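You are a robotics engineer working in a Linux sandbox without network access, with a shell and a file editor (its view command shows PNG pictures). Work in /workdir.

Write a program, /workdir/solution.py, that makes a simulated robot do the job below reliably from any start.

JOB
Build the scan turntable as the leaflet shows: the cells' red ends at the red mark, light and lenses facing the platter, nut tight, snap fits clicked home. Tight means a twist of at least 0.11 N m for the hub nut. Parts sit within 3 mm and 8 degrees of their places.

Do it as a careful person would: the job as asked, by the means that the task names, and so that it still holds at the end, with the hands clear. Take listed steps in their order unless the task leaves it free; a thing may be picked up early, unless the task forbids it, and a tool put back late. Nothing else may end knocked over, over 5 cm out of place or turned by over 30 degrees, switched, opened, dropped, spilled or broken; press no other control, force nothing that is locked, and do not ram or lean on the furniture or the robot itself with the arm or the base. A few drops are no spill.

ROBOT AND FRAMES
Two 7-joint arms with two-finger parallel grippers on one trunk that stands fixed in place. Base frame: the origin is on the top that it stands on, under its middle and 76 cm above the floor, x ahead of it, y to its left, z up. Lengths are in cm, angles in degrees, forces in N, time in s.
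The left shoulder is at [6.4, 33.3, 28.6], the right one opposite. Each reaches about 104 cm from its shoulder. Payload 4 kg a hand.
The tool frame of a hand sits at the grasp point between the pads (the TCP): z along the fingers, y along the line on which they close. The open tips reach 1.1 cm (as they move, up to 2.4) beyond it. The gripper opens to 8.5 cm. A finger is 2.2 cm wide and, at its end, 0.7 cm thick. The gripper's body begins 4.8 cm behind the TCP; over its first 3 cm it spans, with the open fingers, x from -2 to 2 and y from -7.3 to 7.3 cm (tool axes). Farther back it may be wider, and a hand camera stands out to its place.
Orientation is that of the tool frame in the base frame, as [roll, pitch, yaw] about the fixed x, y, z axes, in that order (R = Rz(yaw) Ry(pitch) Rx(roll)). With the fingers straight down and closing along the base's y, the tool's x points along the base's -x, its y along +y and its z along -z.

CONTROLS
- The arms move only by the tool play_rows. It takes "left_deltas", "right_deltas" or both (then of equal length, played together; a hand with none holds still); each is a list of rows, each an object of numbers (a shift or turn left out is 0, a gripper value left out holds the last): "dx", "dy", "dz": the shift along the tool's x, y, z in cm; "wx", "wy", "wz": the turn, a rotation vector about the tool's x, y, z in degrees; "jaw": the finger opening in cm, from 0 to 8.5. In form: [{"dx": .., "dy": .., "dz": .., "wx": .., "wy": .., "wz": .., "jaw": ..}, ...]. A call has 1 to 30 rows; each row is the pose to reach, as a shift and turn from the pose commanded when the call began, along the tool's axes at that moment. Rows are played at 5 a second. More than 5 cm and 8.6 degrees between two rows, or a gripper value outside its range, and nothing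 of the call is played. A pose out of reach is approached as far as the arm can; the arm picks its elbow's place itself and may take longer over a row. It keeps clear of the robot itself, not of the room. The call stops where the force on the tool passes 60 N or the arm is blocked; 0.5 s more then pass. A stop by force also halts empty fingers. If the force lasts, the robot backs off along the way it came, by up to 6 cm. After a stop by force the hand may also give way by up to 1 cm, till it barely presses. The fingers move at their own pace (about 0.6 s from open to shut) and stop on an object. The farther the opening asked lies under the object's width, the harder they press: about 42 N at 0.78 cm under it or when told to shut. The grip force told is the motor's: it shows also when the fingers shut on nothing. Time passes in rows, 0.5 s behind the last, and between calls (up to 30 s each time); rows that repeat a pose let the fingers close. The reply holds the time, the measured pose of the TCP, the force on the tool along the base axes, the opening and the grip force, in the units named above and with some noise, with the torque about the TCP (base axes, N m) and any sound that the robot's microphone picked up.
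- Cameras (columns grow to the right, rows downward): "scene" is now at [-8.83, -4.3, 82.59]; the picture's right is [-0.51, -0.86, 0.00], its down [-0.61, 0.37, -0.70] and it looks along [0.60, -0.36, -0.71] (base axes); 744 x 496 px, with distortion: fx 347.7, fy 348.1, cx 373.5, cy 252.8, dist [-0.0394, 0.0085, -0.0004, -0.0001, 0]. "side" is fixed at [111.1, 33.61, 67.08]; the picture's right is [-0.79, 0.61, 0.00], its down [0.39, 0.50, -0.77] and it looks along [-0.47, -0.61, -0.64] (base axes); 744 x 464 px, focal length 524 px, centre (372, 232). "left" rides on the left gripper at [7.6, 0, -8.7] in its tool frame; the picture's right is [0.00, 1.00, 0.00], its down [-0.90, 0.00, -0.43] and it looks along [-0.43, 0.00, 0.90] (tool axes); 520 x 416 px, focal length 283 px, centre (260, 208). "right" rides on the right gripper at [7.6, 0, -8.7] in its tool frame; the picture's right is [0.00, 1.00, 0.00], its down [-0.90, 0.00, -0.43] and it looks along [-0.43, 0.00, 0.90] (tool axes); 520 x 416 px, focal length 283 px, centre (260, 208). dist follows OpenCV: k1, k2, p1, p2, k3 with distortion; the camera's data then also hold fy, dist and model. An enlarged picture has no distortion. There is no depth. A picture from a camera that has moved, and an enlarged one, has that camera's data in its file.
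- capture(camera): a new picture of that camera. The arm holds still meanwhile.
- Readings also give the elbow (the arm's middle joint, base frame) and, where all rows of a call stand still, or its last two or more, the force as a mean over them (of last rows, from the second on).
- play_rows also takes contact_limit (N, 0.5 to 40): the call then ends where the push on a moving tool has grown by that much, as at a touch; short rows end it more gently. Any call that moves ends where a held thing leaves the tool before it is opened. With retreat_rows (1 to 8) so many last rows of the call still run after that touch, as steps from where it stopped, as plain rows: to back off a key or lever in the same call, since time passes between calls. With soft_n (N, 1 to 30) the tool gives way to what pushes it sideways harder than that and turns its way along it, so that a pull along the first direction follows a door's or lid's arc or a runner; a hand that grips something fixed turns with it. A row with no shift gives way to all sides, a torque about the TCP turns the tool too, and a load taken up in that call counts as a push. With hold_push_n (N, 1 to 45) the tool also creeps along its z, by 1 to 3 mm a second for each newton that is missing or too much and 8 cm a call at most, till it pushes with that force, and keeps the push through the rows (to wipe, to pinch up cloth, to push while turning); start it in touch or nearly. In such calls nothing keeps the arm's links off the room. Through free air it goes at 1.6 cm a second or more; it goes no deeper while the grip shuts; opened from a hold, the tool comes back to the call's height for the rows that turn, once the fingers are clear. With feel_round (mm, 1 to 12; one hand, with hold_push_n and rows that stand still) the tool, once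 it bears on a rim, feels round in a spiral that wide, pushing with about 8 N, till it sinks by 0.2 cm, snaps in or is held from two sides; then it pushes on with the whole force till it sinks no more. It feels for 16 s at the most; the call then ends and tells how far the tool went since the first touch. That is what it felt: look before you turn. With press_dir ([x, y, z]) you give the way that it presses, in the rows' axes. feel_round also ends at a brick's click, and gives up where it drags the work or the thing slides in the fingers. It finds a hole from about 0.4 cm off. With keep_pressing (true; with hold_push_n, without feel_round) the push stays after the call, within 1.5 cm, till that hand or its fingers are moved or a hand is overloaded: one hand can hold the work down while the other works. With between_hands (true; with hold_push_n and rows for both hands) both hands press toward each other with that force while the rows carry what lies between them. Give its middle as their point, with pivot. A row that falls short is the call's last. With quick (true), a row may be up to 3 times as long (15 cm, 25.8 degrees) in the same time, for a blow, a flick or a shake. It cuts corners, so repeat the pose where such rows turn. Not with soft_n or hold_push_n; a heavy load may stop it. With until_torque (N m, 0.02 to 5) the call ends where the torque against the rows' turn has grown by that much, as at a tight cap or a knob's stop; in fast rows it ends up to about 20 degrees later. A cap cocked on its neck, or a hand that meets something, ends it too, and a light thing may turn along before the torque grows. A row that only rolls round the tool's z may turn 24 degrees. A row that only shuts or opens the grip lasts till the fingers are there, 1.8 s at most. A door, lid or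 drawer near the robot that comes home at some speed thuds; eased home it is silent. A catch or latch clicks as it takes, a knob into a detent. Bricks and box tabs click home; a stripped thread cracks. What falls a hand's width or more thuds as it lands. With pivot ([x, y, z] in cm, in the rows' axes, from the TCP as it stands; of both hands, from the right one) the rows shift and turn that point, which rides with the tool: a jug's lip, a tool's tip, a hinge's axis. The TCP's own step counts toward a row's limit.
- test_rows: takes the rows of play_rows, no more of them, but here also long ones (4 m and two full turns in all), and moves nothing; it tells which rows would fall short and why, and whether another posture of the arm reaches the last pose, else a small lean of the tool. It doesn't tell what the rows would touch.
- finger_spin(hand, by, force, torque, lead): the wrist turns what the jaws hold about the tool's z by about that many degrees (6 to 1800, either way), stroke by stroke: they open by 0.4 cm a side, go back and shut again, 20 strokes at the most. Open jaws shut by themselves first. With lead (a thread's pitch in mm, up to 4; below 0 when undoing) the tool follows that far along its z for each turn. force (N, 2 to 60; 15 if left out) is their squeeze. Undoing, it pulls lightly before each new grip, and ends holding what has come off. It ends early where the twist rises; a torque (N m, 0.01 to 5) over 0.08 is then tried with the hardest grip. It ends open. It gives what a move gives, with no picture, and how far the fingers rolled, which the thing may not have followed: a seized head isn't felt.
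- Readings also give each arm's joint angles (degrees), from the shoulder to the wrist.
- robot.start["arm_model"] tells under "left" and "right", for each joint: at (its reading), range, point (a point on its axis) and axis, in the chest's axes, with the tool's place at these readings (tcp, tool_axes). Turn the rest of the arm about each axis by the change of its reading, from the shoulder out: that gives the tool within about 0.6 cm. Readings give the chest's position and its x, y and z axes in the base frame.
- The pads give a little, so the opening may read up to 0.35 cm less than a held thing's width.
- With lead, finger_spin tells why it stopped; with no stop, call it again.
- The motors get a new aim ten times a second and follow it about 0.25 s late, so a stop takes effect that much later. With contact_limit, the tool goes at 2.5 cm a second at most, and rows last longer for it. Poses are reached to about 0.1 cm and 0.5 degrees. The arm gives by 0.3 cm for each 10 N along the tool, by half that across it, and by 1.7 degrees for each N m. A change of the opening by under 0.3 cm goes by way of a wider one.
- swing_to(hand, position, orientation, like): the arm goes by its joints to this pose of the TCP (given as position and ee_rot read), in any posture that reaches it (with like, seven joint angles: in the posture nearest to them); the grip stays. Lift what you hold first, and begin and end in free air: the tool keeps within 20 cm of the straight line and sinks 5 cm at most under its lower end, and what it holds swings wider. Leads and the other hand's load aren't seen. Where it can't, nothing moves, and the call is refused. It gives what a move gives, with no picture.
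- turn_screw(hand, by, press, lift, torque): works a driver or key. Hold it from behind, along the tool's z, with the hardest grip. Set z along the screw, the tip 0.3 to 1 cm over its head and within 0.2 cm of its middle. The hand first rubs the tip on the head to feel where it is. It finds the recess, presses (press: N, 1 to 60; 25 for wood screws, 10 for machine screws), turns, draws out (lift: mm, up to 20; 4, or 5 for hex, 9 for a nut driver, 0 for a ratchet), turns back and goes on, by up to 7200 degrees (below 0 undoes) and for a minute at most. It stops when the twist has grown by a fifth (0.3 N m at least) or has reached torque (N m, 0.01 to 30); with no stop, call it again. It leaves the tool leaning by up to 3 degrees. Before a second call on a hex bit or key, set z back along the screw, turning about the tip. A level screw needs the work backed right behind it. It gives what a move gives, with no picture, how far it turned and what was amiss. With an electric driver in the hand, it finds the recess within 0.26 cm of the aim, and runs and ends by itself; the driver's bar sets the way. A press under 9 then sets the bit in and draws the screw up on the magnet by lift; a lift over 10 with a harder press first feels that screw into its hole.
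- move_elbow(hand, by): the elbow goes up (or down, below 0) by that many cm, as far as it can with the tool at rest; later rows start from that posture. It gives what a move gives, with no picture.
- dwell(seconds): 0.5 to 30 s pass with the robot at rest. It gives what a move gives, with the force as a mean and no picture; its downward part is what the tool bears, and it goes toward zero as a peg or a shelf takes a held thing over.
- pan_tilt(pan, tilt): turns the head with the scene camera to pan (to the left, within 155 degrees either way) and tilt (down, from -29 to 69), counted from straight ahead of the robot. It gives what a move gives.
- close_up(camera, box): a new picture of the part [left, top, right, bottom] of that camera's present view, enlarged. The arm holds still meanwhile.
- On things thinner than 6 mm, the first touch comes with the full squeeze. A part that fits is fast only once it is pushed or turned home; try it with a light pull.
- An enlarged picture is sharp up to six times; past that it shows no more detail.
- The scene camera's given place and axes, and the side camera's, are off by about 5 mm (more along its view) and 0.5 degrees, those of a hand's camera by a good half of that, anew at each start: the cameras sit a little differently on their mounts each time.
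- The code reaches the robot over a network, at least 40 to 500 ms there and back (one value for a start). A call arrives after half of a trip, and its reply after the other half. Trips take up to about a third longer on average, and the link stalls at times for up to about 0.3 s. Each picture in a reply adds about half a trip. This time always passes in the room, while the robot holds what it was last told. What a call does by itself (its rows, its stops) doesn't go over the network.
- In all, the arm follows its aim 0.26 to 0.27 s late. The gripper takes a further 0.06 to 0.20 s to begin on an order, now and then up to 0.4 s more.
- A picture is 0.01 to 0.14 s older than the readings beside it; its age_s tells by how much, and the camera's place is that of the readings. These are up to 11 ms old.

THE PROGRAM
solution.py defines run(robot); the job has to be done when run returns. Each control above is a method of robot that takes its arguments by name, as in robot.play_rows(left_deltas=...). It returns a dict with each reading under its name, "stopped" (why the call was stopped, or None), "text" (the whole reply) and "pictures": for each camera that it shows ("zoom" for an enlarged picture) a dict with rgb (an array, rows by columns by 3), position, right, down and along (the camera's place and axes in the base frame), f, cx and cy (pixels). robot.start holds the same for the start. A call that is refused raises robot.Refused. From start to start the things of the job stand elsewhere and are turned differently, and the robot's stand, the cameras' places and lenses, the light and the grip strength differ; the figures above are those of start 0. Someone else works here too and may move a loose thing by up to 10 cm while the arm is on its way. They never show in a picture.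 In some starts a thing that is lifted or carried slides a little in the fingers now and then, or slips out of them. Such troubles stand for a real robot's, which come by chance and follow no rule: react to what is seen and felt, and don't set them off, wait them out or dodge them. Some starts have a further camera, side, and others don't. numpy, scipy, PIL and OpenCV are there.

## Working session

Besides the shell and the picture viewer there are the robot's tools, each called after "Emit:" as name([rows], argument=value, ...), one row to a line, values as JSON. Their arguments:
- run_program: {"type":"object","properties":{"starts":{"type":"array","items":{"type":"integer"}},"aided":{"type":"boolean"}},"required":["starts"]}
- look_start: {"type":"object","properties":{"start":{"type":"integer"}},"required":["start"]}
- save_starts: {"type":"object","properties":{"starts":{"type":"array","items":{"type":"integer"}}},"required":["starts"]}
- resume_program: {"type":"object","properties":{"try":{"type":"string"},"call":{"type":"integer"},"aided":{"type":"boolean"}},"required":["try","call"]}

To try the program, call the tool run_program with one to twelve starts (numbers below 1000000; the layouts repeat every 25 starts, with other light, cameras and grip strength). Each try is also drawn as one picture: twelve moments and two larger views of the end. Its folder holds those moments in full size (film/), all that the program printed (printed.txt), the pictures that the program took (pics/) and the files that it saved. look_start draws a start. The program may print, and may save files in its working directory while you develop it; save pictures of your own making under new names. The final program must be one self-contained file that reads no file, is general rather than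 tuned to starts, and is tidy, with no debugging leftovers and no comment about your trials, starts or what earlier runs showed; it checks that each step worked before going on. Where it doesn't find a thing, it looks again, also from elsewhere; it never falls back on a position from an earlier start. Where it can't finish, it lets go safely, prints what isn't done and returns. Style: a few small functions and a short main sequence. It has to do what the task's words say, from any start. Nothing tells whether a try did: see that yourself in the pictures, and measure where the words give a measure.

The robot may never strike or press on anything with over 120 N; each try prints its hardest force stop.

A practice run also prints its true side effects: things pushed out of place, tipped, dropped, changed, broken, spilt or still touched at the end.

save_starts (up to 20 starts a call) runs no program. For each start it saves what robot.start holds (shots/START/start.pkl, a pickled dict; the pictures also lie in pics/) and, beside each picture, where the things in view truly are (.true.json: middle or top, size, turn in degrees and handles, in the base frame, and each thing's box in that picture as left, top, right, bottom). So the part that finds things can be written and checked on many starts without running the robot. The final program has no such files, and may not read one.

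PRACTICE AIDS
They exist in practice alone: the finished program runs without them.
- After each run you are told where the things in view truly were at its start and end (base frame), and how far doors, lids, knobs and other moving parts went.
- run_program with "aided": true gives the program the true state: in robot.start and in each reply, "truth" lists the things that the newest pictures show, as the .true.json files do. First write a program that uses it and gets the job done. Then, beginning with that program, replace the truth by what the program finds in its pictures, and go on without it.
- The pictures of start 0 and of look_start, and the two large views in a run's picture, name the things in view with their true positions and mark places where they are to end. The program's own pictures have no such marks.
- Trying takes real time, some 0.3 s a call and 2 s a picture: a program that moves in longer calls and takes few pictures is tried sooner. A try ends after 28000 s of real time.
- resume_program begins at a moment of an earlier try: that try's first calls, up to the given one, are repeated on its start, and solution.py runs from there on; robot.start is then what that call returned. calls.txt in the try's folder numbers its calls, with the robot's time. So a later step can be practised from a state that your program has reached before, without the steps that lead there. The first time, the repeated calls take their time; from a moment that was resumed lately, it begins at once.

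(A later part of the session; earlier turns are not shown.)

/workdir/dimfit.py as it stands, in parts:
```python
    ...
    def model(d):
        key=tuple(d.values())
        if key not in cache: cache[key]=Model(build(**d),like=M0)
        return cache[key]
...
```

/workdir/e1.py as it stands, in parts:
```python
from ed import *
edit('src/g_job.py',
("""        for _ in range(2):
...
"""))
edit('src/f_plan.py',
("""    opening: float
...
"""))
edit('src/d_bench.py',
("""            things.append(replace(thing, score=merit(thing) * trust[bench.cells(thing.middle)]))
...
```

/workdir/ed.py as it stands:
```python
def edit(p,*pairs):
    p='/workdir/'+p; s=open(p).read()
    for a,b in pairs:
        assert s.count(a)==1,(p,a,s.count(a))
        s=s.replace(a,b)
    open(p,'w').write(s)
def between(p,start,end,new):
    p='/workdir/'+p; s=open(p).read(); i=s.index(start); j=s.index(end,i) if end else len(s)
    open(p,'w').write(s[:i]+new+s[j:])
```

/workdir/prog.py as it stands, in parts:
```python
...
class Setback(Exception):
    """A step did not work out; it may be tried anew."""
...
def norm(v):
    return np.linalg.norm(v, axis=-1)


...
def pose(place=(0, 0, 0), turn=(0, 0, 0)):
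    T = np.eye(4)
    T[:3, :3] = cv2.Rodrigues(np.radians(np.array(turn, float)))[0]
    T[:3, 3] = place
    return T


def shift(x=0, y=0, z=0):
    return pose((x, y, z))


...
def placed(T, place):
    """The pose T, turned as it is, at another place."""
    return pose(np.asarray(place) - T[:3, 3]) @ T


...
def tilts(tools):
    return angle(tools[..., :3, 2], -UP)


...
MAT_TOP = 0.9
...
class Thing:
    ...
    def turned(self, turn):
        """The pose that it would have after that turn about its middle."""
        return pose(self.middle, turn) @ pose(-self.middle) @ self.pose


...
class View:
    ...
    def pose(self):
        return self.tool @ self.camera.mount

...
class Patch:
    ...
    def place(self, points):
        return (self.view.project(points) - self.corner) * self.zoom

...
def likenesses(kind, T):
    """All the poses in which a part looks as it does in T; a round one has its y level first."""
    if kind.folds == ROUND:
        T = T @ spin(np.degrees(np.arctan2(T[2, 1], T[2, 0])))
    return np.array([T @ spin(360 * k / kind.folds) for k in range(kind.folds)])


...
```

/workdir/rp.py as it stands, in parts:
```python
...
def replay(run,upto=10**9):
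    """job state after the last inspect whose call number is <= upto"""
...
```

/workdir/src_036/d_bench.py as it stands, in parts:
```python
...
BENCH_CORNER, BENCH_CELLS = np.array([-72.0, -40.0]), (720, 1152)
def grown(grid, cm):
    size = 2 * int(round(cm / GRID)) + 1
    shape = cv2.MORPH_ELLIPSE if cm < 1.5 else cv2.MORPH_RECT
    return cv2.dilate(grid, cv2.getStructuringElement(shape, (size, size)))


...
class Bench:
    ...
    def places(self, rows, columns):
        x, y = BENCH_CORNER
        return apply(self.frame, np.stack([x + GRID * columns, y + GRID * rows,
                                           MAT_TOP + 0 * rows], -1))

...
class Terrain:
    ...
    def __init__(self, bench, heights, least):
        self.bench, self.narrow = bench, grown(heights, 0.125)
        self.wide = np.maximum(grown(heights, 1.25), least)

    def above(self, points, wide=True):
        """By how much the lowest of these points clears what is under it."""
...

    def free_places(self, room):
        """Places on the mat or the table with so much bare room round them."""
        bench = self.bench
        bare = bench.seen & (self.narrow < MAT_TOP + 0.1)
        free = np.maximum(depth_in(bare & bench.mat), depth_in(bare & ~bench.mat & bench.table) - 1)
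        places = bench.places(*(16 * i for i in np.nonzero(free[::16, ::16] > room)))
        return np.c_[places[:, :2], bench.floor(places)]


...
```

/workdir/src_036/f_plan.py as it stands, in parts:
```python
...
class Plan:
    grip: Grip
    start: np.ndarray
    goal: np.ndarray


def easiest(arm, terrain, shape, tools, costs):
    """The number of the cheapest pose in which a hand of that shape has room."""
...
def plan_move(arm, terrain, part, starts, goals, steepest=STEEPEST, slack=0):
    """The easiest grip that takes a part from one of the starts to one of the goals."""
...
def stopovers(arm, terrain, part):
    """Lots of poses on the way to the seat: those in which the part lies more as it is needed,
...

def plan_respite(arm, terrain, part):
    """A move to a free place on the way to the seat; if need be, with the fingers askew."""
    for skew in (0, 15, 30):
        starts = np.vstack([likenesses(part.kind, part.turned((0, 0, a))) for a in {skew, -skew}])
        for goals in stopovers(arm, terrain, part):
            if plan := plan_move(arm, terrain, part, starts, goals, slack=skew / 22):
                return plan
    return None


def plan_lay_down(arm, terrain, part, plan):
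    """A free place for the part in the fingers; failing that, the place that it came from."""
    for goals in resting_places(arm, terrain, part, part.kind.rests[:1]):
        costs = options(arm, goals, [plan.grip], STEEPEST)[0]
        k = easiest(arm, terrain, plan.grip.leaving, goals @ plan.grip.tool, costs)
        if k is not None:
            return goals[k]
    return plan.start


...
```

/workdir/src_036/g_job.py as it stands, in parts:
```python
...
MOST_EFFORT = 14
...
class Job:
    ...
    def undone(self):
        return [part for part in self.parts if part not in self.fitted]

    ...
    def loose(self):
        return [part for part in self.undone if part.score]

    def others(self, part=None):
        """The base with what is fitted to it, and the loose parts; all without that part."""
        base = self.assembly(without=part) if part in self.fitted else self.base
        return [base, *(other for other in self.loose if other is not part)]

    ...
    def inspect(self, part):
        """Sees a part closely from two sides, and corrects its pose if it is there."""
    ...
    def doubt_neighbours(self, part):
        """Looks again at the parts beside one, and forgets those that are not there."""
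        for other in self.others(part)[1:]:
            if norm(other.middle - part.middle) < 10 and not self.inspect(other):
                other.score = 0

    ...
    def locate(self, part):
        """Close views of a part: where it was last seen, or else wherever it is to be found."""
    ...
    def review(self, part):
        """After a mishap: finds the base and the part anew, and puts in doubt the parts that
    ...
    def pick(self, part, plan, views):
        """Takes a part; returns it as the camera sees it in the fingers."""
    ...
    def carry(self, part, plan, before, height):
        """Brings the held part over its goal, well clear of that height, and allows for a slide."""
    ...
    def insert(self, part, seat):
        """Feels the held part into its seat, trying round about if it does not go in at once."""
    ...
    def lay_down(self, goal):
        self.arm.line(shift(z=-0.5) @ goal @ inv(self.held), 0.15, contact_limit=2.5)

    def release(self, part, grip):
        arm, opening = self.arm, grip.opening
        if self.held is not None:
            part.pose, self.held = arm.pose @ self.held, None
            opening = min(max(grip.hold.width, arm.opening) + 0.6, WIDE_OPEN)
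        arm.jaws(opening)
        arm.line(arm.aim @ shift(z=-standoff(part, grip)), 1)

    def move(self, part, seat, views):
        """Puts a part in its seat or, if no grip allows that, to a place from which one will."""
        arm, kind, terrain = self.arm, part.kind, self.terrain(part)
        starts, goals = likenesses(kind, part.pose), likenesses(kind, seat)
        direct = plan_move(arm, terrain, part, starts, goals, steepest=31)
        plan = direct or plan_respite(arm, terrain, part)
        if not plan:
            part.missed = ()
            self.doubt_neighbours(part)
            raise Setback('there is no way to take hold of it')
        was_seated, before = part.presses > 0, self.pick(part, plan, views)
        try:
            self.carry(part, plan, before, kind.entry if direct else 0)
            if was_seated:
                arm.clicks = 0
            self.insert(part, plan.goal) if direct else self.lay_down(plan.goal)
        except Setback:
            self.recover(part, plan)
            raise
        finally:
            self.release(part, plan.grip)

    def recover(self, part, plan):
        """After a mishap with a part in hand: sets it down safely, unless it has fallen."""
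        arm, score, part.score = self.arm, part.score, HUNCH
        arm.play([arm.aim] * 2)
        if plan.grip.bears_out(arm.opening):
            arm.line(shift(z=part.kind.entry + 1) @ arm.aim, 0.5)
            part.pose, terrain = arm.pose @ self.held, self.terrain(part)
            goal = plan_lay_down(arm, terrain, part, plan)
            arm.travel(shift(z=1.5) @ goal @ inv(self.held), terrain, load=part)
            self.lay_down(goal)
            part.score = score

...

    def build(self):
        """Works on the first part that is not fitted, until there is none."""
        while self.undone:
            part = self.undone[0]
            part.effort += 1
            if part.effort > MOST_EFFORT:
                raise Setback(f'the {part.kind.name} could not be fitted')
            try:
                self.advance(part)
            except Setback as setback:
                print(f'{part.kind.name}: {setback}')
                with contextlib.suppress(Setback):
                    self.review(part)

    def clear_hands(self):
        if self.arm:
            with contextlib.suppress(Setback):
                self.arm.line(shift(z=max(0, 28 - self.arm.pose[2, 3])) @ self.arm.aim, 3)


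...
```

Emit:
run_program(starts=[200,201,202,203,204,205,206,207,208,209,210,211], aided=false)

```text
start 200: the program ran to its end; ended at 1795 s after 780 calls; force stops 0; side effects: none; picture: runs/037_start200/film.png
truly, at the start (base frame, cm): control card middle [34.2, -35.4, 2.6], turned -93.0 degrees; support roller middle [58.0, -39.6, 2.1], turned 45.0 degrees; support roller middle [62.2, -35.4, 2.1], turned 45.0 degrees; support roller middle [66.5, -31.1, 2.1], turned 45.0 degrees; thrust bush middle [47.0, -10.3, 0.5], turned 147.0 degrees; dotted platter middle [63.9, -2.8, 2.0], turned -136.0 degrees; gear motor middle [40.4, -51.7, 2.4], turned 103.0 degrees; drive wheel middle [38.0, -63.2, 1.8], turned 34.0 degrees; battery cell middle [52.2, -45.0, 1.6], turned 45.0 degrees; battery cell middle [49.2, -43.5, 1.9], turned 45.0 degrees; battery cover middle [25.8, -54.5, 2.2], turned 56.0 degrees; speed knob middle [30.0, -25.2, 0.9], turned 80.0 degrees; hub nut middle [76.8, -26.4, 1.9], turned 152.0 degrees; prop stage middle [79.3, -10.5, 2.6], turned -36.0 degrees; camera mast middle [90.4, 3.6, 6.7], turned -110.0 degrees; fill light middle [80.9, 2.5, 1.9], turned -39.0 degrees
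truly, at the end (base frame, cm): control card middle [46.0, -34.8, 4.2], turned -135.0 degrees; support roller middle [48.8, -21.0, 3.3], turned 165.0 degrees; support roller middle [56.8, -18.9, 3.3], turned 45.0 degrees; support roller middle [54.7, -26.9, 3.3], turned -75.0 degrees; thrust bush middle [53.4, -22.2, 3.9], turned -171.0 degrees; dotted platter middle [53.4, -22.2, 5.5], turned -157.0 degrees; gear motor middle [47.9, -27.7, 3.6], turned -136.0 degrees; drive wheel middle [47.9, -27.7, 4.9], turned 87.0 degrees; battery cell middle [42.8, -31.7, 3.1], turned 45.0 degrees; battery cell middle [40.5, -29.4, 3.1], turned 45.0 degrees; battery cover middle [43.3, -32.3, 5.0], turned 45.0 degrees; speed knob middle [46.0, -34.8, 5.6], turned 67.0 degrees; hub nut middle [53.4, -22.3, 7.7], turned 158.0 degrees; prop stage middle [53.4, -22.2, 7.6], turned -40.0 degrees; camera mast middle [59.2, -16.5, 8.8], turned 45.0 degrees; fill light middle [58.3, -17.4, 11.3], turned 46.0 degrees
control card: it is no longer where it was
cell: there is no way to take hold of it
cell: there is no way to take hold of it
cell: there is no way to take hold of it
The turntable is built.

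start 201: the program ran to its end; ended at 1409 s after 629 calls; force stops 0; side effects: none; picture: runs/037_start201/film.png
truly, at the start (base frame, cm): control card middle [37.9, -60.4, 2.6], turned 121.0 degrees; support roller middle [58.0, -39.6, 2.1], turned 45.0 degrees; support roller middle [62.2, -35.4, 2.1], turned 45.0 degrees; support roller middle [66.5, -31.1, 2.1], turned 45.0 degrees; thrust bush middle [61.4, -29.6, 1.4], turned 144.0 degrees; dotted platter middle [68.3, -4.0, 2.0], turned 21.0 degrees; gear motor middle [39.0, -50.8, 2.4], turned -91.0 degrees; drive wheel middle [21.1, -51.4, 1.8], turned 24.0 degrees; battery cell middle [47.9, -52.1, 1.6], turned -85.0 degrees; battery cell middle [49.2, -43.5, 1.9], turned 45.0 degrees; battery cover middle [33.4, -24.8, 1.9], turned 138.0 degrees; speed knob middle [30.0, -35.6, 1.8], turned 69.0 degrees; hub nut middle [73.5, -19.6, 1.9], turned -64.0 degrees; prop stage middle [81.7, -19.9, 2.6], turned 155.0 degrees; camera mast middle [73.1, 9.6, 7.6], turned 76.0 degrees; fill light middle [83.3, -6.0, 1.9], turned -38.0 degrees
truly, at the end (base frame, cm): control card middle [45.8, -34.8, 4.2], turned -135.0 degrees; support roller middle [54.7, -27.0, 3.3], turned -75.0 degrees; support roller middle [48.7, -21.1, 3.3], turned 165.0 degrees; support roller middle [56.9, -18.9, 3.3], turned -135.0 degrees; thrust bush middle [53.4, -22.2, 3.9], turned 153.0 degrees; dotted platter middle [53.5, -22.2, 5.5], turned 11.0 degrees; gear motor middle [47.9, -27.8, 3.6], turned 45.0 degrees; drive wheel middle [47.9, -27.8, 4.9], turned 79.0 degrees; battery cell middle [42.8, -31.7, 3.1], turned 45.0 degrees; battery cell middle [40.5, -29.4, 3.1], turned 44.0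 degrees; battery cover middle [43.3, -32.3, 5.0], turned 45.0 degrees; speed knob middle [45.8, -34.8, 5.6], turned 70.0 degrees; hub nut middle [53.4, -22.3, 7.7], turned -56.0 degrees; prop stage middle [53.5, -22.2, 7.6], turned 156.0 degrees; camera mast middle [59.2, -16.5, 8.8], turned 45.0 degrees; fill light middle [58.4, -17.4, 11.3], turned 46.0 degrees
The turntable is built.

start 202: the program ran to its end; ended at 1600 s after 615 calls; force stops 0; side effects: none; picture: runs/037_start202/film.png
truly, at the start (base frame, cm): control card middle [25.5, -52.8, 2.6], turned 95.0 degrees; support roller middle [58.0, -39.6, 2.1], turned 45.0 degrees; support roller middle [62.2, -35.4, 2.1], turned 45.0 degrees; support roller middle [66.5, -31.1, 2.1], turned 45.0 degrees; thrust bush middle [65.3, -39.5, 1.1], turned 179.0 degrees; dotted platter middle [68.9, -4.6, 2.0], turned 45.0 degrees; gear motor middle [37.9, -60.1, 2.4], turned 162.0 degrees; drive wheel middle [37.8, -37.9, 1.8], turned 67.0 degrees; battery cell middle [52.7, -47.1, 1.9], turned 45.0 degrees; battery cell middle [49.2, -43.5, 1.9], turned 45.0 degrees; battery cover middle [34.1, -47.1, 2.2], turned -113.0 degrees; speed knob middle [27.3, -34.1, 1.8], turned -167.0 degrees; hub nut middle [71.3, -17.7, 1.9], turned -7.0 degrees; prop stage middle [81.5, -19.8, 2.6], turned 66.0 degrees; camera mast middle [59.3, 3.7, 6.7], turned -179.0 degrees; fill light middle [83.8, 2.7, 1.9], turned 9.0 degrees
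truly, at the end (base frame, cm): control card middle [45.9, -34.9, 4.2], turned -135.0 degrees; support roller middle [54.6, -26.9, 3.3], turned 105.0 degrees; support roller middle [48.6, -21.0, 3.3], turned 165.0 degrees; support roller middle [56.7, -18.9, 3.3], turned -134.0 degrees; thrust bush middle [53.3, -22.3, 3.9], turned -138.0 degrees; dotted platter middle [53.3, -22.2, 5.5], turned 33.0 degrees; gear motor middle [47.9, -27.7, 3.6], turned -135.0 degrees; drive wheel middle [47.9, -27.7, 4.9], turned 84.0 degrees; battery cell middle [42.8, -31.7, 3.1], turned 45.0 degrees; battery cell middle [40.5, -29.5, 3.1], turned 45.0 degrees; battery cover middle [43.3, -32.3, 5.0], turned 45.0 degrees; speed knob middle [45.9, -34.9, 5.6], turned -173.0 degrees; hub nut middle [53.4, -22.3, 7.7], turned -8.0 degrees; prop stage middle [53.3, -22.2, 7.6], turned 72.0 degrees; camera mast middle [59.2, -16.4, 8.8], turned 45.0 degrees; fill light middle [58.3, -17.3, 11.3], turned 46.0 degrees
The turntable is built.

start 203: the program ran to its end; ended at 1647 s after 667 calls; force stops 0; side effects: none; picture: runs/037_start203/film.png
truly, at the start (base frame, cm): control card middle [29.3, -68.8, 2.6], turned -147.0 degrees; support roller middle [54.5, -43.2, 2.1], turned 45.0 degrees; support roller middle [58.7, -38.9, 2.1], turned 45.0 degrees; support roller middle [62.9, -34.7, 2.1], turned 45.0 degrees; thrust bush middle [64.3, -40.6, 1.1], turned 90.0 degrees; dotted platter middle [66.4, -10.1, 2.0], turned 47.0 degrees; gear motor middle [27.7, -61.1, 2.4], turned 12.0 degrees; drive wheel middle [25.7, -35.6, 1.8], turned -49.0 degrees; battery cell middle [58.0, -45.3, 1.6], turned -126.0 degrees; battery cell middle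 [48.7, -46.6, 1.6], turned 70.0 degrees; battery cover middle [21.9, -44.4, 2.2], turned 12.0 degrees; speed knob middle [45.2, -52.8, 1.8], turned 69.0 degrees; hub nut middle [69.8, -22.6, 1.9], turned 45.0 degrees; prop stage middle [77.2, -23.6, 2.6], turned -77.0 degrees; camera mast middle [57.2, 6.0, 6.7], turned 54.0 degrees; fill light middle [82.8, -4.1, 1.9], turned -117.0 degrees
truly, at the end (base frame, cm): control card middle [42.3, -38.4, 4.2], turned -135.0 degrees; support roller middle [51.1, -30.5, 3.3], turned 105.0 degrees; support roller middle [45.2, -24.5, 3.3], turned -14.0 degrees; support roller middle [53.3, -22.4, 3.3], turned 45.0 degrees; thrust bush middle [49.9, -25.8, 3.9], turned 145.0 degrees; dotted platter middle [49.9, -25.9, 5.5], turned 37.0 degrees; gear motor middle [44.3, -31.3, 3.6], turned 45.0 degrees; drive wheel middle [44.3, -31.3, 4.9], turned -42.0 degrees; battery cell middle [39.2, -35.3, 3.1], turned 45.0 degrees; battery cell middle [37.0, -33.0, 3.1], turned 45.0 degrees; battery cover middle [39.8, -35.8, 5.0], turned 45.0 degrees; speed knob middle [42.3, -38.4, 5.6], turned 75.0 degrees; hub nut middle [49.8, -25.8, 7.7], turned 56.0 degrees; prop stage middle [49.9, -25.9, 7.6], turned -71.0 degrees; camera mast middle [55.7, -20.0, 8.8], turned 44.0 degrees; fill light middle [54.8, -20.9, 11.3], turned 44.0 degrees
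platter: it is no longer where it was
The turntable is built.

start 204: the program ran to its end; ended at 1460 s after 680 calls; force stops 0; side effects: none; picture: runs/037_start204/film.png
truly, at the start (base frame, cm): control card middle [39.0, -40.4, 2.6], turned 104.0 degrees; support roller middle [58.0, -39.6, 2.1], turned 45.0 degrees; support roller middle [62.2, -35.4, 2.1], turned 45.0 degrees; support roller middle [66.5, -31.1, 2.1], turned 45.0 degrees; thrust bush middle [74.0, -13.9, 1.4], turned 75.0 degrees; dotted platter middle [63.4, 0.3, 2.0], turned 36.0 degrees; gear motor middle [22.8, -57.6, 2.3], turned -61.0 degrees; drive wheel middle [29.5, -53.7, 1.8], turned -173.0 degrees; battery cell middle [56.8, -45.9, 1.6], turned -84.0 degrees; battery cell middle [54.1, -38.1, 1.6], turned -130.0 degrees; battery cover middle [27.9, -34.7, 2.2], turned 107.0 degrees; speed knob middle [40.7, -57.0, 1.8], turned -5.0 degrees; hub nut middle [75.6, -20.2, 1.9], turned -85.0 degrees; prop stage middle [81.6, -14.7, 2.6], turned 49.0 degrees; camera mast middle [74.3, -6.0, 7.6], turned -160.0 degrees; fill light middle [85.9, -2.3, 1.9], turned 130.0 degrees
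truly, at the end (base frame, cm): control card middle [46.0, -34.8, 4.2], turned -135.0 degrees; support roller middle [54.7, -26.9, 3.3], turned -75.0 degrees; support roller middle [48.7, -21.0, 3.3], turned 165.0 degrees; support roller middle [56.8, -18.8, 3.3], turned 45.0 degrees; thrust bush middle [53.4, -22.2, 3.9], turned 131.0 degrees; dotted platter middle [53.4, -22.2, 5.5], turned 15.0 degrees; gear motor middle [47.9, -27.7, 3.6], turned 45.0 degrees; drive wheel middle [47.9, -27.7, 4.9], turned -123.0 degrees; battery cell middle [40.5, -29.4, 3.1], turned 45.0 degrees; battery cell middle [42.8, -31.7, 3.1], turned 45.0 degrees; battery cover middle [43.3, -32.3, 5.0], turned 45.0 degrees; speed knob middle [46.0, -34.8, 5.6], turned 31.0 degrees; hub nut middle [53.4, -22.3, 7.7], turned -73.0 degrees; prop stage middle [53.4, -22.2, 7.6], turned 54.0 degrees; camera mast middle [59.2, -16.5, 8.8], turned 45.0 degrees; fill light middle [58.3, -17.3, 11.3], turned 45.0 degrees
cell: it slipped out of the fingers
The turntable is built.

start 205: the program ran to its end; ended at 1734 s after 710 calls; force stops 0; side effects: none; picture: runs/037_start205/film.png
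truly, at the start (base frame, cm): control card middle [20.6, -66.3, 2.6], turned -8.0 degrees; support roller middle [54.5, -50.2, 2.1], turned 45.0 degrees; support roller middle [58.7, -46.0, 2.1], turned 45.0 degrees; support roller middle [62.9, -41.7, 2.1], turned 45.0 degrees; thrust bush middle [68.0, -26.4, 1.4], turned -85.0 degrees; dotted platter middle [65.4, -15.2, 2.0], turned 45.0 degrees; gear motor middle [30.5, -50.9, 2.4], turned -42.0 degrees; drive wheel middle [31.6, -74.9, 1.8], turned 131.0 degrees; battery cell middle [49.2, -57.7, 1.9], turned 45.0 degrees; battery cell middle [45.6, -54.1, 1.9], turned 45.0 degrees; battery cover middle [22.9, -42.5, 2.0], turned -159.0 degrees; speed knob middle [37.6, -75.0, 1.3], turned 92.0 degrees; hub nut middle [69.0, -33.4, 1.9], turned -138.0 degrees; prop stage middle [78.5, -30.3, 2.6], turned 172.0 degrees; camera mast middle [90.6, -6.9, 6.7], turned 86.0 degrees; fill light middle [86.2, -11.5, 1.7], turned -30.0 degrees
truly, at the end (base frame, cm): control card middle [42.3, -45.4, 4.2], turned 45.0 degrees; support roller middle [51.0, -37.5, 3.3], turned -75.0 degrees; support roller middle [45.2, -31.6, 3.3], turned -16.0 degrees; support roller middle [53.3, -29.4, 3.3], turned 44.0 degrees; thrust bush middle [49.9, -32.8, 3.9], turned -87.0 degrees; dotted platter middle [49.9, -32.9, 5.5], turned 31.0 degrees; gear motor middle [44.3, -38.3, 3.6], turned 45.0 degrees; drive wheel middle [44.3, -38.3, 4.9], turned -177.0 degrees; battery cell middle [39.2, -42.3, 3.1], turned 45.0 degrees; battery cell middle [37.0, -40.0, 3.1], turned 45.0 degrees; battery cover middle [39.8, -42.9, 5.0], turned 45.0 degrees; speed knob middle [42.3, -45.4, 5.6], turned 131.0 degrees; hub nut middle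 [49.9, -32.8, 7.7], turned -134.0 degrees; prop stage middle [49.9, -32.9, 7.6], turned 168.0 degrees; camera mast middle [55.7, -27.1, 8.8], turned 44.0 degrees; fill light middle [54.8, -28.0, 11.3], turned 45.0 degrees
The turntable is built.

start 206: the simulator could not run this start; take another

start 207: the program ran to its end; ended at 1435 s after 674 calls; force stops 0; side effects: none; picture: runs/037_start207/film.png
truly, at the start (base frame, cm): control card middle [40.4, -54.7, 2.6], turned 59.0 degrees; support roller middle [58.0, -39.6, 2.1], turned 45.0 degrees; support roller middle [62.2, -35.4, 2.1], turned 45.0 degrees; support roller middle [66.5, -31.1, 2.1], turned 45.0 degrees; thrust bush middle [74.6, -30.3, 1.1], turned -141.0 degrees; dotted platter middle [72.8, -7.8, 2.0], turned 114.0 degrees; gear motor middle [33.0, -25.5, 2.1], turned -153.0 degrees; drive wheel middle [37.5, -37.2, 1.8], turned 169.0 degrees; battery cell middle [52.7, -47.1, 1.9], turned 45.0 degrees; battery cell middle [49.2, -43.5, 1.9], turned 45.0 degrees; battery cover middle [26.6, -44.1, 2.2], turned 110.0 degrees; speed knob middle [29.3, -62.4, 1.8], turned -115.0 degrees; hub nut middle [69.0, -21.5, 1.9], turned -50.0 degrees; prop stage middle [45.6, -8.1, 1.7], turned 88.0 degrees; camera mast middle [87.8, 6.0, 6.7], turned 110.0 degrees; fill light middle [82.0, -1.5, 1.9], turned 45.0 degrees
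truly, at the end (base frame, cm): control card middle [46.0, -34.9, 4.2], turned -135.0 degrees; support roller middle [56.8, -18.8, 3.3], turned -135.0 degrees; support roller middle [48.8, -21.1, 3.3], turned 165.0 degrees; support roller middle [54.6, -26.9, 3.3], turned 106.0 degrees; thrust bush middle [53.4, -22.3, 3.9], turned -98.0 degrees; dotted platter middle [53.4, -22.3, 5.5], turned 101.0 degrees; gear motor middle [47.9, -27.8, 3.6], turned -135.0 degrees; drive wheel middle [47.9, -27.8, 4.9], turned -177.0 degrees; battery cell middle [40.5, -29.5, 3.1], turned 45.0 degrees; battery cell middle [42.8, -31.8, 3.1], turned 45.0 degrees; battery cover middle [43.4, -32.3, 5.0], turned 45.0 degrees; speed knob middle [46.0, -34.9, 5.6], turned -70.0 degrees; hub nut middle [53.4, -22.3, 7.7], turned -50.0 degrees; prop stage middle [53.4, -22.3, 7.6], turned 65.0 degrees; camera mast middle [59.2, -16.5, 8.8], turned 45.0 degrees; fill light middle [58.3, -17.4, 11.3], turned 45.0 degrees
drive wheel: it slipped out of the fingers
The turntable is built.

start 208: the program ran to its end; ended at 1964 s after 779 calls; force stops 0; side effects: none; picture: runs/037_start208/film.png
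truly, at the start (base frame, cm): control card middle [81.0, 15.4, 2.6], turned -77.0 degrees; support roller middle [60.8, 43.9, 2.1], turned 135.0 degrees; support roller middle [56.6, 48.1, 2.1], turned 135.0 degrees; support roller middle [52.3, 52.3, 2.1], turned 135.0 degrees; thrust bush middle [59.8, 51.9, 1.2], turned 54.0 degrees; dotted platter middle [25.8, 54.8, 2.0], turned 135.0 degrees; gear motor middle [76.7, 9.3, 2.4], turned -137.0 degrees; drive wheel middle [81.3, 31.0, 1.4], turned -112.0 degrees; battery cell middle [68.3, 38.6, 1.9], turned 135.0 degrees; battery cell middle [64.7, 35.0, 1.9], turned 135.0 degrees; battery cover middle [60.2, 23.3, 2.2], turned -45.0 degrees; speed knob middle [48.4, 19.2, 1.8], turned 93.0 degrees; hub nut middle [42.3, 57.6, 1.9], turned -175.0 degrees; prop stage middle [35.1, 62.4, 2.6], turned 161.0 degrees; camera mast middle [8.9, 73.2, 1.0], turned 29.0 degrees; fill light middle [18.2, 76.8, 1.0], turned -114.0 degrees
truly, at the end (base frame, cm): control card middle [56.0, 31.8, 4.2], turned -45.0 degrees; support roller middle [40.1, 42.7, 3.3], turned -45.0 degrees; support roller middle [42.2, 34.6, 3.3], turned -106.0 degrees; support roller middle [48.1, 40.5, 3.3], turned 14.0 degrees; thrust bush middle [43.4, 39.3, 3.9], turned 21.0 degrees; dotted platter middle [43.5, 39.2, 5.5], turned 92.0 degrees; gear motor middle [49.0, 33.8, 3.6], turned -45.0 degrees; drive wheel middle [49.0, 33.8, 4.9], turned -1.0 degrees; battery cell middle [50.7, 26.4, 3.1], turned 135.0 degrees; battery cell middle [52.9, 28.6, 3.1], turned 135.0 degrees; battery cover middle [53.5, 29.2, 5.0], turned 135.0 degrees; speed knob middle [56.0, 31.8, 5.6], turned 81.0 degrees; hub nut middle [43.5, 39.3, 7.7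], turned 164.0 degrees; prop stage middle [43.5, 39.2, 7.6], turned 124.0 degrees; camera mast middle [37.7, 45.1, 8.8], turned 135.0 degrees; fill light middle [38.6, 44.2, 11.3], turned 136.0 degrees
cell: it slipped out of the fingers
platter: it slipped out of the fingers
The turntable is built.

start 209: the program ran to its end; ended at 1377 s after 608 calls; force stops 0; side effects: none; picture: runs/037_start209/film.png
truly, at the start (base frame, cm): control card middle [37.4, -64.0, 2.6], turned -122.0 degrees; support roller middle [54.5, -43.2, 2.1], turned 45.0 degrees; support roller middle [58.7, -38.9, 2.1], turned 45.0 degrees; support roller middle [62.9, -34.7, 2.1], turned 45.0 degrees; thrust bush middle [52.9, -3.6, 0.5], turned -137.0 degrees; dotted platter middle [65.4, -8.1, 2.0], turned 45.0 degrees; gear motor middle [43.7, -58.0, 2.4], turned 46.0 degrees; drive wheel middle [18.7, -56.3, 1.8], turned 133.0 degrees; battery cell middle [47.2, -49.2, 1.6], turned -53.0 degrees; battery cell middle [49.9, -40.7, 1.6], turned -164.0 degrees; battery cover middle [18.8, -41.6, 2.2], turned -168.0 degrees; speed knob middle [33.0, -44.8, 1.8], turned -10.0 degrees; hub nut middle [65.2, -24.6, 1.9], turned -99.0 degrees; prop stage middle [56.6, 7.0, 1.7], turned -78.0 degrees; camera mast middle [68.2, 4.2, 7.6], turned -173.0 degrees; fill light middle [74.2, -4.4, 1.9], turned 42.0 degrees
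truly, at the end (base frame, cm): control card middle [42.4, -38.4, 4.2], turned 45.0 degrees; support roller middle [51.1, -30.5, 3.3], turned 105.0 degrees; support roller middle [53.3, -22.4, 3.3], turned 45.0 degrees; support roller middle [45.2, -24.5, 3.3], turned 166.0 degrees; thrust bush middle [49.9, -25.8, 3.9], turned -107.0 degrees; dotted platter middle [49.9, -25.7, 5.5], turned 29.0 degrees; gear motor middle [44.4, -31.3, 3.6], turned 45.0 degrees; drive wheel middle [44.4, -31.3, 4.9], turned -164.0 degrees; battery cell middle [39.2, -35.3, 3.1], turned 45.0 degrees; battery cell middle [37.0, -33.0, 3.1], turned 45.0 degrees; battery cover middle [39.8, -35.8, 5.0], turned 45.0 degrees; speed knob middle [42.4, -38.4, 5.6], turned 6.0 degrees; hub nut middle [49.9, -25.8, 7.7], turned -95.0 degrees; prop stage middle [49.9, -25.7, 7.6], turned -106.0 degrees; camera mast middle [55.7, -20.0, 8.8], turned 45.0 degrees; fill light middle [54.8, -20.9, 11.3], turned 47.0 degrees
The turntable is built.

start 210: the program ran to its end; ended at 1570 s after 683 calls; force stops 0; side effects: none; picture: runs/037_start210/film.png
truly, at the start (base frame, cm): control card middle [31.6, -60.7, 2.6], turned 135.0 degrees; support roller middle [58.0, -39.6, 2.1], turned 45.0 degrees; support roller middle [62.2, -35.4, 2.1], turned 45.0 degrees; support roller middle [66.5, -31.1, 2.1], turned 45.0 degrees; thrust bush middle [47.0, -6.0, 0.5], turned -140.0 degrees; dotted platter middle [70.1, -4.5, 2.0], turned 152.0 degrees; gear motor middle [32.9, -34.1, 2.4], turned 8.0 degrees; drive wheel middle [32.4, -49.1, 1.8], turned 40.0 degrees; battery cell middle [61.0, -42.4, 1.6], turned 62.0 degrees; battery cell middle [49.2, -43.5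, 1.9], turned 45.0 degrees; battery cover middle [21.9, -41.9, 2.2], turned -174.0 degrees; speed knob middle [23.9, -61.0, 1.1], turned 129.0 degrees; hub nut middle [74.0, -23.5, 1.9], turned 19.0 degrees; prop stage middle [81.2, -12.7, 2.6], turned -91.0 degrees; camera mast middle [78.4, 4.9, 7.6], turned -126.0 degrees; fill light middle [85.0, 9.9, 1.0], turned 164.0 degrees
truly, at the end (base frame, cm): control card middle [45.9, -34.9, 4.2], turned -135.0 degrees; support roller middle [54.6, -27.0, 3.3], turned 105.0 degrees; support roller middle [56.8, -18.8, 3.3], turned -135.0 degrees; support roller middle [48.7, -21.1, 3.3], turned 165.0 degrees; thrust bush middle [53.4, -22.2, 3.9], turned -128.0 degrees; dotted platter middle [53.4, -22.2, 5.5], turned 167.0 degrees; gear motor middle [47.9, -27.8, 3.6], turned 45.0 degrees; drive wheel middle [47.9, -27.8, 4.9], turned 78.0 degrees; battery cell middle [40.5, -29.5, 3.1], turned 45.0 degrees; battery cell middle [42.8, -31.7, 3.1], turned 45.0 degrees; battery cover middle [43.3, -32.3, 5.0], turned 45.0 degrees; speed knob middle [45.9, -34.9, 5.6], turned 97.0 degrees; hub nut middle [53.4, -22.3, 7.7], turned 28.0 degrees; prop stage middle [53.4, -22.2, 7.6], turned -92.0 degrees; camera mast middle [59.2, -16.5, 8.8], turned 45.0 degrees; fill light middle [58.3, -17.4, 11.3], turned 46.0 degrees
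knob: it slipped out of the fingers
camera head: it is no longer where it was
The turntable is built.

start 211: the program ran to its end; ended at 1635 s after 598 calls; force stops 0; side effects: none; picture: runs/037_start211/film.png
truly, at the start (base frame, cm): control card middle [45.4, -51.3, 2.6], turned 90.0 degrees; support roller middle [58.0, -39.6, 2.1], turned 45.0 degrees; support roller middle [62.2, -35.4, 2.1], turned 45.0 degrees; support roller middle [66.5, -31.1, 2.1], turned 45.0 degrees; thrust bush middle [52.4, 4.2, 0.5], turned -119.0 degrees; dotted platter middle [69.4, -8.2, 2.0], turned 39.0 degrees; gear motor middle [32.2, -25.6, 2.1], turned 86.0 degrees; drive wheel middle [60.2, -43.4, 1.8], turned 125.0 degrees; battery cell middle [52.7, -47.1, 1.9], turned 45.0 degrees; battery cell middle [49.2, -43.5, 1.9], turned 45.0 degrees; battery cover middle [22.9, -45.0, 2.2], turned 80.0 degrees; speed knob middle [57.3, -32.0, 1.8], turned -150.0 degrees; hub nut middle [68.7, -22.2, 1.9], turned 57.0 degrees; prop stage middle [82.3, -19.0, 2.6], turned -22.0 degrees; camera mast middle [50.7, -3.7, 6.7], turned -102.0 degrees; fill light middle [84.1, 2.4, 1.9], turned -21.0 degrees
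truly, at the end (base frame, cm): control card middle [45.9, -34.9, 4.2], turned -135.0 degrees; support roller middle [58.0, -39.6, 2.1], turned 45.0 degrees; support roller middle [62.2, -35.4, 2.1], turned 45.0 degrees; support roller middle [66.5, -31.1, 2.1], turned 45.0 degrees; thrust bush middle [48.6, -1.1, 0.5], turned -119.0 degrees; dotted platter middle [69.4, -8.2, 2.0], turned 39.0 degrees; gear motor middle [47.9, -27.8, 3.6], turned 45.0 degrees; drive wheel middle [47.9, -27.8, 4.9], turned 144.0 degrees; battery cell middle [42.8, -31.8, 3.1], turned 45.0 degrees; battery cell middle [40.5, -29.5, 3.1], turned 45.0 degrees; battery cover middle [43.3, -32.3, 5.0], turned 45.0 degrees; speed knob middle [45.9, -34.9, 5.6], turned -135.0 degrees; hub nut middle [68.7, -22.2, 1.9], turned 57.0 degrees; prop stage middle [82.3, -19.0, 2.6], turned -22.0 degrees; camera mast middle [50.7, -3.7, 6.7], turned -102.0 degrees; fill light middle [84.1, 2.4, 1.9], turned -21.0 degrees
bush: it is no longer where it was
bush: there is no way to take hold of it
bush: there is no way to take hold of it
bush: there is no way to take hold of it
bush: there is no way to take hold of it
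bush: there is no way to take hold of it
bush: there is no way to take hold of it
bush: there is no way to take hold of it
bush: there is no way to take hold of it
bush: there is no way to take hold of it
bush: there is no way to take hold of it
bush: there is no way to take hold of it
bush: there is no way to take hold of it
bush: there is no way to take hold of it
Stopped, as the bush could not be fitted.
Not fitted: bush, roller, roller, roller, platter, nut, stage, mast, light, camera head
```

```bash
cd /workdir; cp solution.py solution_037.py; ls runs/037_start211 runs/037_start211/film; ls runs/037_start211/pics | head -5; ls runs/037_start211/pics | wc -l; head -c 600 runs/037_start211/calls.txt; python -c "
import cv2; print(cv2.imread('runs/037_start211/film.png').shape)"
```

```text
runs/037_start211:
calls.txt
film
film.png
pics
printed.txt
solution.py

runs/037_start211/film:
00_0s.png
01_47s.png
02_86s.png
03_164s.png
04_242s.png
05_346s.png
06_432s.png
07_605s.png
08_919s.png
09_1211s.png
10_1447s.png
11_1635s.png
000_left.json
000_left.png
000_right.json
000_right.png
000_scene.json
622
1 1.2 s play_rows
2 9.4 s swing_to
3 9.5 s close_up
4 10.7 s play_rows
5 18.6 s swing_to
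6 18.7 s close_up
7 21.8 s play_rows
8 27.1 s play_rows
9 28.0 s move_elbow
10 28.8 s play_rows
11 28.9 s close_up
12 32.7 s play_rows
13 32.8 s close_up
14 36.5 s play_rows
15 36.5 s close_up
16 40.0 s play_rows
17 40.0 s close_up
18 42.7 s play_rows
19 42.8 s close_up
20 47.2 s play_rows
21 47.3 s close_up
22 50.3 s play_rows
23 50.4 s close_up
24 53.5 s play_rows
25 54.7 s move_elbow
26 55.5 s play_rows
27 55.6 s close_up
28 58.6 s play_rows
29 58.7 s close_up
30 62.0 s play_rows
31 62.0 s close_up
32 6(1000, 1280, 3)
```

View /workdir/runs/037_start211/film.png

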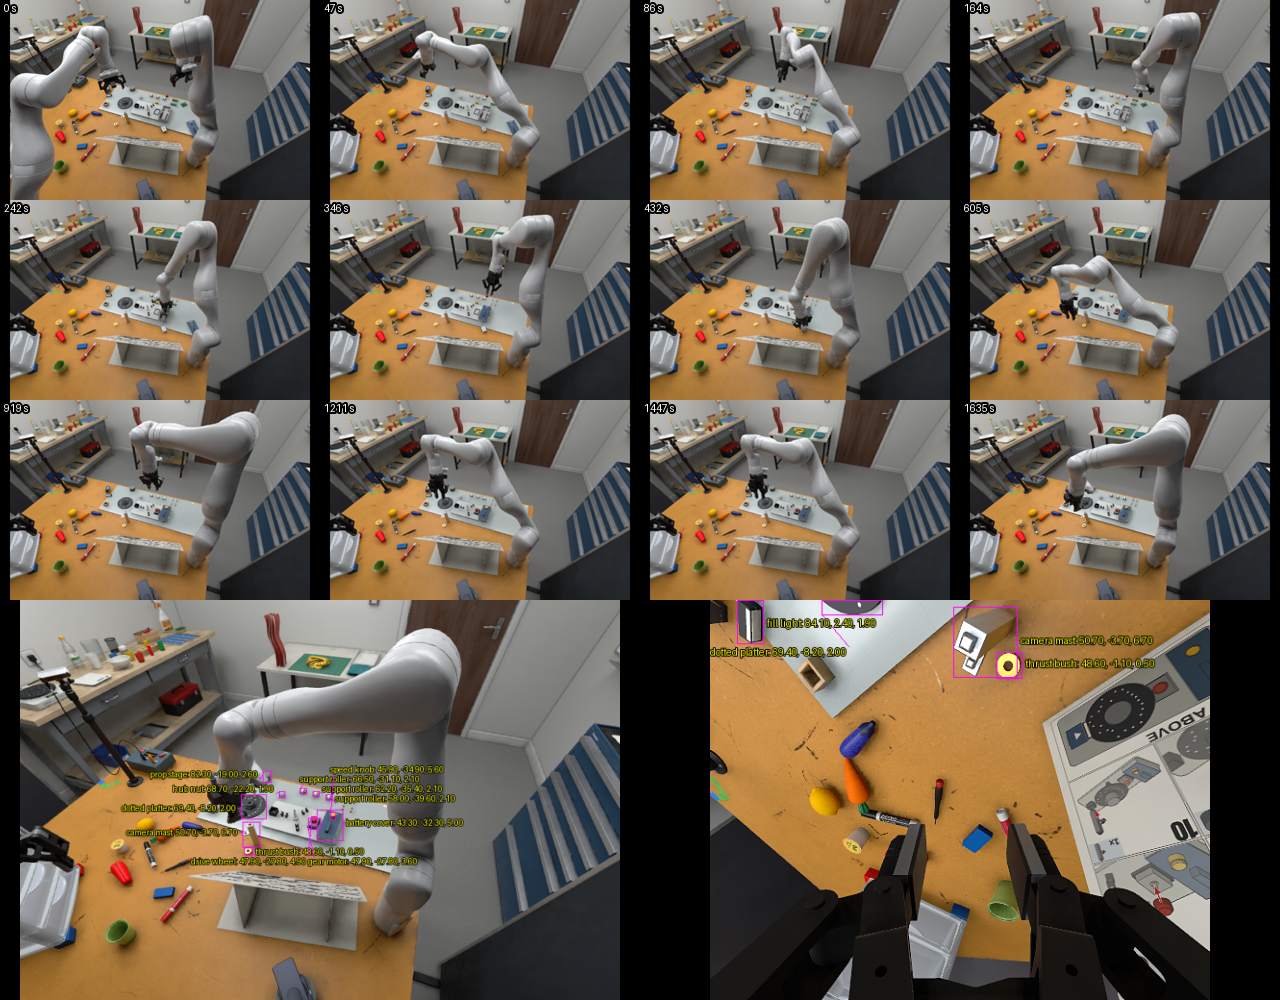

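```bash
cd /workdir; cat > e2.py <<'EOF'
from ed import *
edit('src/d_bench.py',
("""        self.wide = np.maximum(grown(heights, 1.25), least)
""","""        self.wide = np.maximum(grown(heights, 1.25), least)
        self.bare = bench.seen & (self.narrow < MAT_TOP + 0.1)
"""),
("""    def free_places(self, room):
        \"\"\"Places on the mat or the table with so much bare room round them.\"\"\"
        bench = self.bench
        bare = bench.seen & (self.narrow < MAT_TOP + 0.1)
""","""    def reserve(self, point, radius):
        \"\"\"Keeps the ground round a point from counting as a free place.\"\"\"
        self.bare &= norm((self.bench.places(*np.indices(BENCH_CELLS)) - point)[..., :2]) > radius

    def free_places(self, room):
        \"\"\"Places on the mat or the table with so much bare room round them.\"\"\"
        bench, bare = self.bench, self.bare
"""))
edit('src/f_plan.py',
("""    goal: np.ndarray

""","""    goal: np.ndarray
    into_seat: bool = False

"""))
between('src/f_plan.py',"def plan_respite(","def plan_lay_down(",'''def plan_respite(arm, terrain, part, skews=(0,)):
    """A move to a free place on the way to the seat, with the fingers askew by one of the skews."""
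    for skew in skews:
        starts = np.vstack([likenesses(part.kind, part.turned((0, 0, a))) for a in {skew, -skew}])
        for goals in stopovers(arm, terrain, part):
            if plan := plan_move(arm, terrain, part, starts, goals, slack=skew / 22):
                return plan
    return None


def plan_onward(arm, terrain, part, seat):
    """A move into the seat or, if no grip allows that, to a place from which one will."""
    starts, goals = likenesses(part.kind, part.pose), likenesses(part.kind, seat)
    if plan := plan_move(arm, terrain, part, starts, goals, steepest=31):
        return replace(plan, into_seat=True)
    return plan_respite(arm, terrain, part)


''')
between('src/g_job.py',"    def move(self, part, seat, views):","    def recover(self",'''    def transfer(self, part, plan, views):
        """Takes a part, and puts it in its seat or lays it down, as the plan has it."""
        if not plan:
            part.missed = ()
            self.doubt_neighbours(part)
            raise Setback('there is no way to take hold of it')
        was_seated, before = part.presses > 0, self.pick(part, plan, views)
        try:
            self.carry(part, plan, before, part.kind.entry * plan.into_seat)
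            if was_seated:
                self.arm.clicks = 0
            self.insert(part, plan.goal) if plan.into_seat else self.lay_down(plan.goal)
        except Setback:
            self.recover(part, plan)
            raise
        finally:
            self.release(part, plan.grip)

    def in_the_way(self, part, seat):
        """A loose part near this one that has to go before the hand can get at it, or None."""
        base, *loose = self.others(part)
        loose.sort(key=lambda other: norm((other.middle - part.middle)[:2]))
        for i, other in enumerate(loose[:3]):
            if plan_onward(self.arm, self.bench.terrain([base, *loose[i + 1:]]), part, seat):
                return other
        return None

    def set_aside(self, other, part):
        """Lays another part down well clear of this one."""
        views, terrain = self.locate(other), self.terrain(other)
        terrain.reserve(part.middle, part.kind.model.radius + 4)
        self.transfer(other, plan_respite(self.arm, terrain, other), views)
        self.locate(other)

    def move(self, part, seat, views):
        """Brings a part nearer to its seat, or else clears the way, or else grips it askew."""
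        terrain = self.terrain(part)
        if plan := plan_onward(self.arm, terrain, part, seat):
            self.transfer(part, plan, views)
        elif other := part.effort % 3 and self.in_the_way(part, seat):
            self.attempt(self.set_aside, other, part)
        else:
            self.transfer(part, plan_respite(self.arm, terrain, part, (15, 30)), views)

''')
between('src/g_job.py',"    def build(self):","    def clear_hands(self",'''    def attempt(self, action, part, *arguments):
        """Does something with a part, and takes stock if that goes wrong."""
        try:
            action(part, *arguments)
        except Setback as setback:
            print(f'{part.kind.name}: {setback}')
            with contextlib.suppress(Setback):
                self.review(part)

    def build(self):
        """Works on the first part that is not fitted, until there is none."""
        while self.undone:
            part = self.undone[0]
            part.effort += 1
            if part.effort > MOST_EFFORT:
                raise Setback(f'the {part.kind.name} could not be fitted')
            self.attempt(self.advance, part)

''')
EOF
python e2.py; python build.py; python lint.py; grep -n "effort" src/g_job.py
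```

```text
2000 lines
BIG match 29
20:    effort: int = 0
187:        part.effort += MOST_EFFORT / 3
334:        elif other := part.effort % 3 and self.in_the_way(part, seat):
410:            self.base, self.arm.clicks, part.effort = self.assembly(), 0, 0
425:            part.effort += 1
426:            if part.effort > MOST_EFFORT:
```

```bash
cd /workdir; cat > e3.py <<'EOF'
from ed import *
between('src/g_job.py',"    def set_aside(self, other, part):","    def recover(self",'''    def set_aside(self, other, part):
        """Lays another part down well clear of this one, or forgets it if it is not there."""
        other.effort += 1
        if views := self.inspect(other):
            terrain = self.terrain(other)
            terrain.reserve(part.middle, part.kind.model.radius + 4)
            self.transfer(other, plan_respite(self.arm, terrain, other), views)
            self.locate(other)
        else:
            other.score = 0

    def move(self, part, seat, views):
        """Brings a part nearer to its seat, or else clears the way, or else grips it askew."""
        terrain = self.terrain(part)
        if plan := plan_onward(self.arm, terrain, part, seat):
            self.transfer(part, plan, views)
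        elif (other := self.in_the_way(part, seat)) and other.effort < 2:
            self.attempt(self.set_aside, other, part)
        else:
            self.transfer(part, plan_respite(self.arm, terrain, part, (15, 30)), views)

''')
EOF
python e3.py; python build.py; python lint.py; grep -n '== bush' -A3 runs/035_start111/log.txt | cut -c1-150
cat > t39.py <<'EOF'
from rp import *
import time
n=int(sys.argv[1]); j,part=replay('035_start111',n); print(part.kind.name,part.middle)
part.pose=placed(part.pose,(48.6,-1.1,0)); seat=j.base.pose@shift(z=1.33); t=time.time()
print('onward',plan_onward(j.arm,j.terrain(part),part,seat),time.time()-t)
o=j.in_the_way(part,seat); print(o and (o.kind.name,o.middle),time.time()-t)
T=j.terrain(o); T.reserve(part.middle,part.kind.model.radius+4); p=plan_respite(j.arm,T,o); print(p.goal[:3,3],p.grip.cost,tilts(p.start@p.grip.tool),tilts(p.goal@p.grip.tool),time.time()-t)
o.pose=p.goal; p=plan_onward(j.arm,j.terrain(part),part,seat); print(p.into_seat,p.grip.cost)
EOF
python t39.py $(grep '== bush' -A1 runs/035_start111/log.txt | tail -1 | sed 's/\[\([0-9]*\).*/\1/')
```

```text
2004 lines
BIG match 29
99:[271 566s] == bush
100-[277 580s]   inspect bush at [17.95 19.47 -1.59] upset 0.0 score 0.65 err [-0.02 -0.05  0.01] moved 0.22
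101-[277 580s]   grip w 2.6 open 3.9 cost 0 tilt 0->0 goal [-0.    0.    1.33] tool [0.   0.   2.59]
102-[285 593s]   in hand: seen-held [-0.02  0.02 -0.03] [ 0.02 -0.01  0.  ] score 0.53  [-0.02 -0.03  0.01]
bush [52.38  4.15  0.51]
onward None 9.207026720046997
('mast', array([50.64, -3.39,  6.36])) 9.313385486602783
[ 36.59 -43.13   0.9 ] 0 3.2051462136256217 0.0 10.318282127380371
True 0
```

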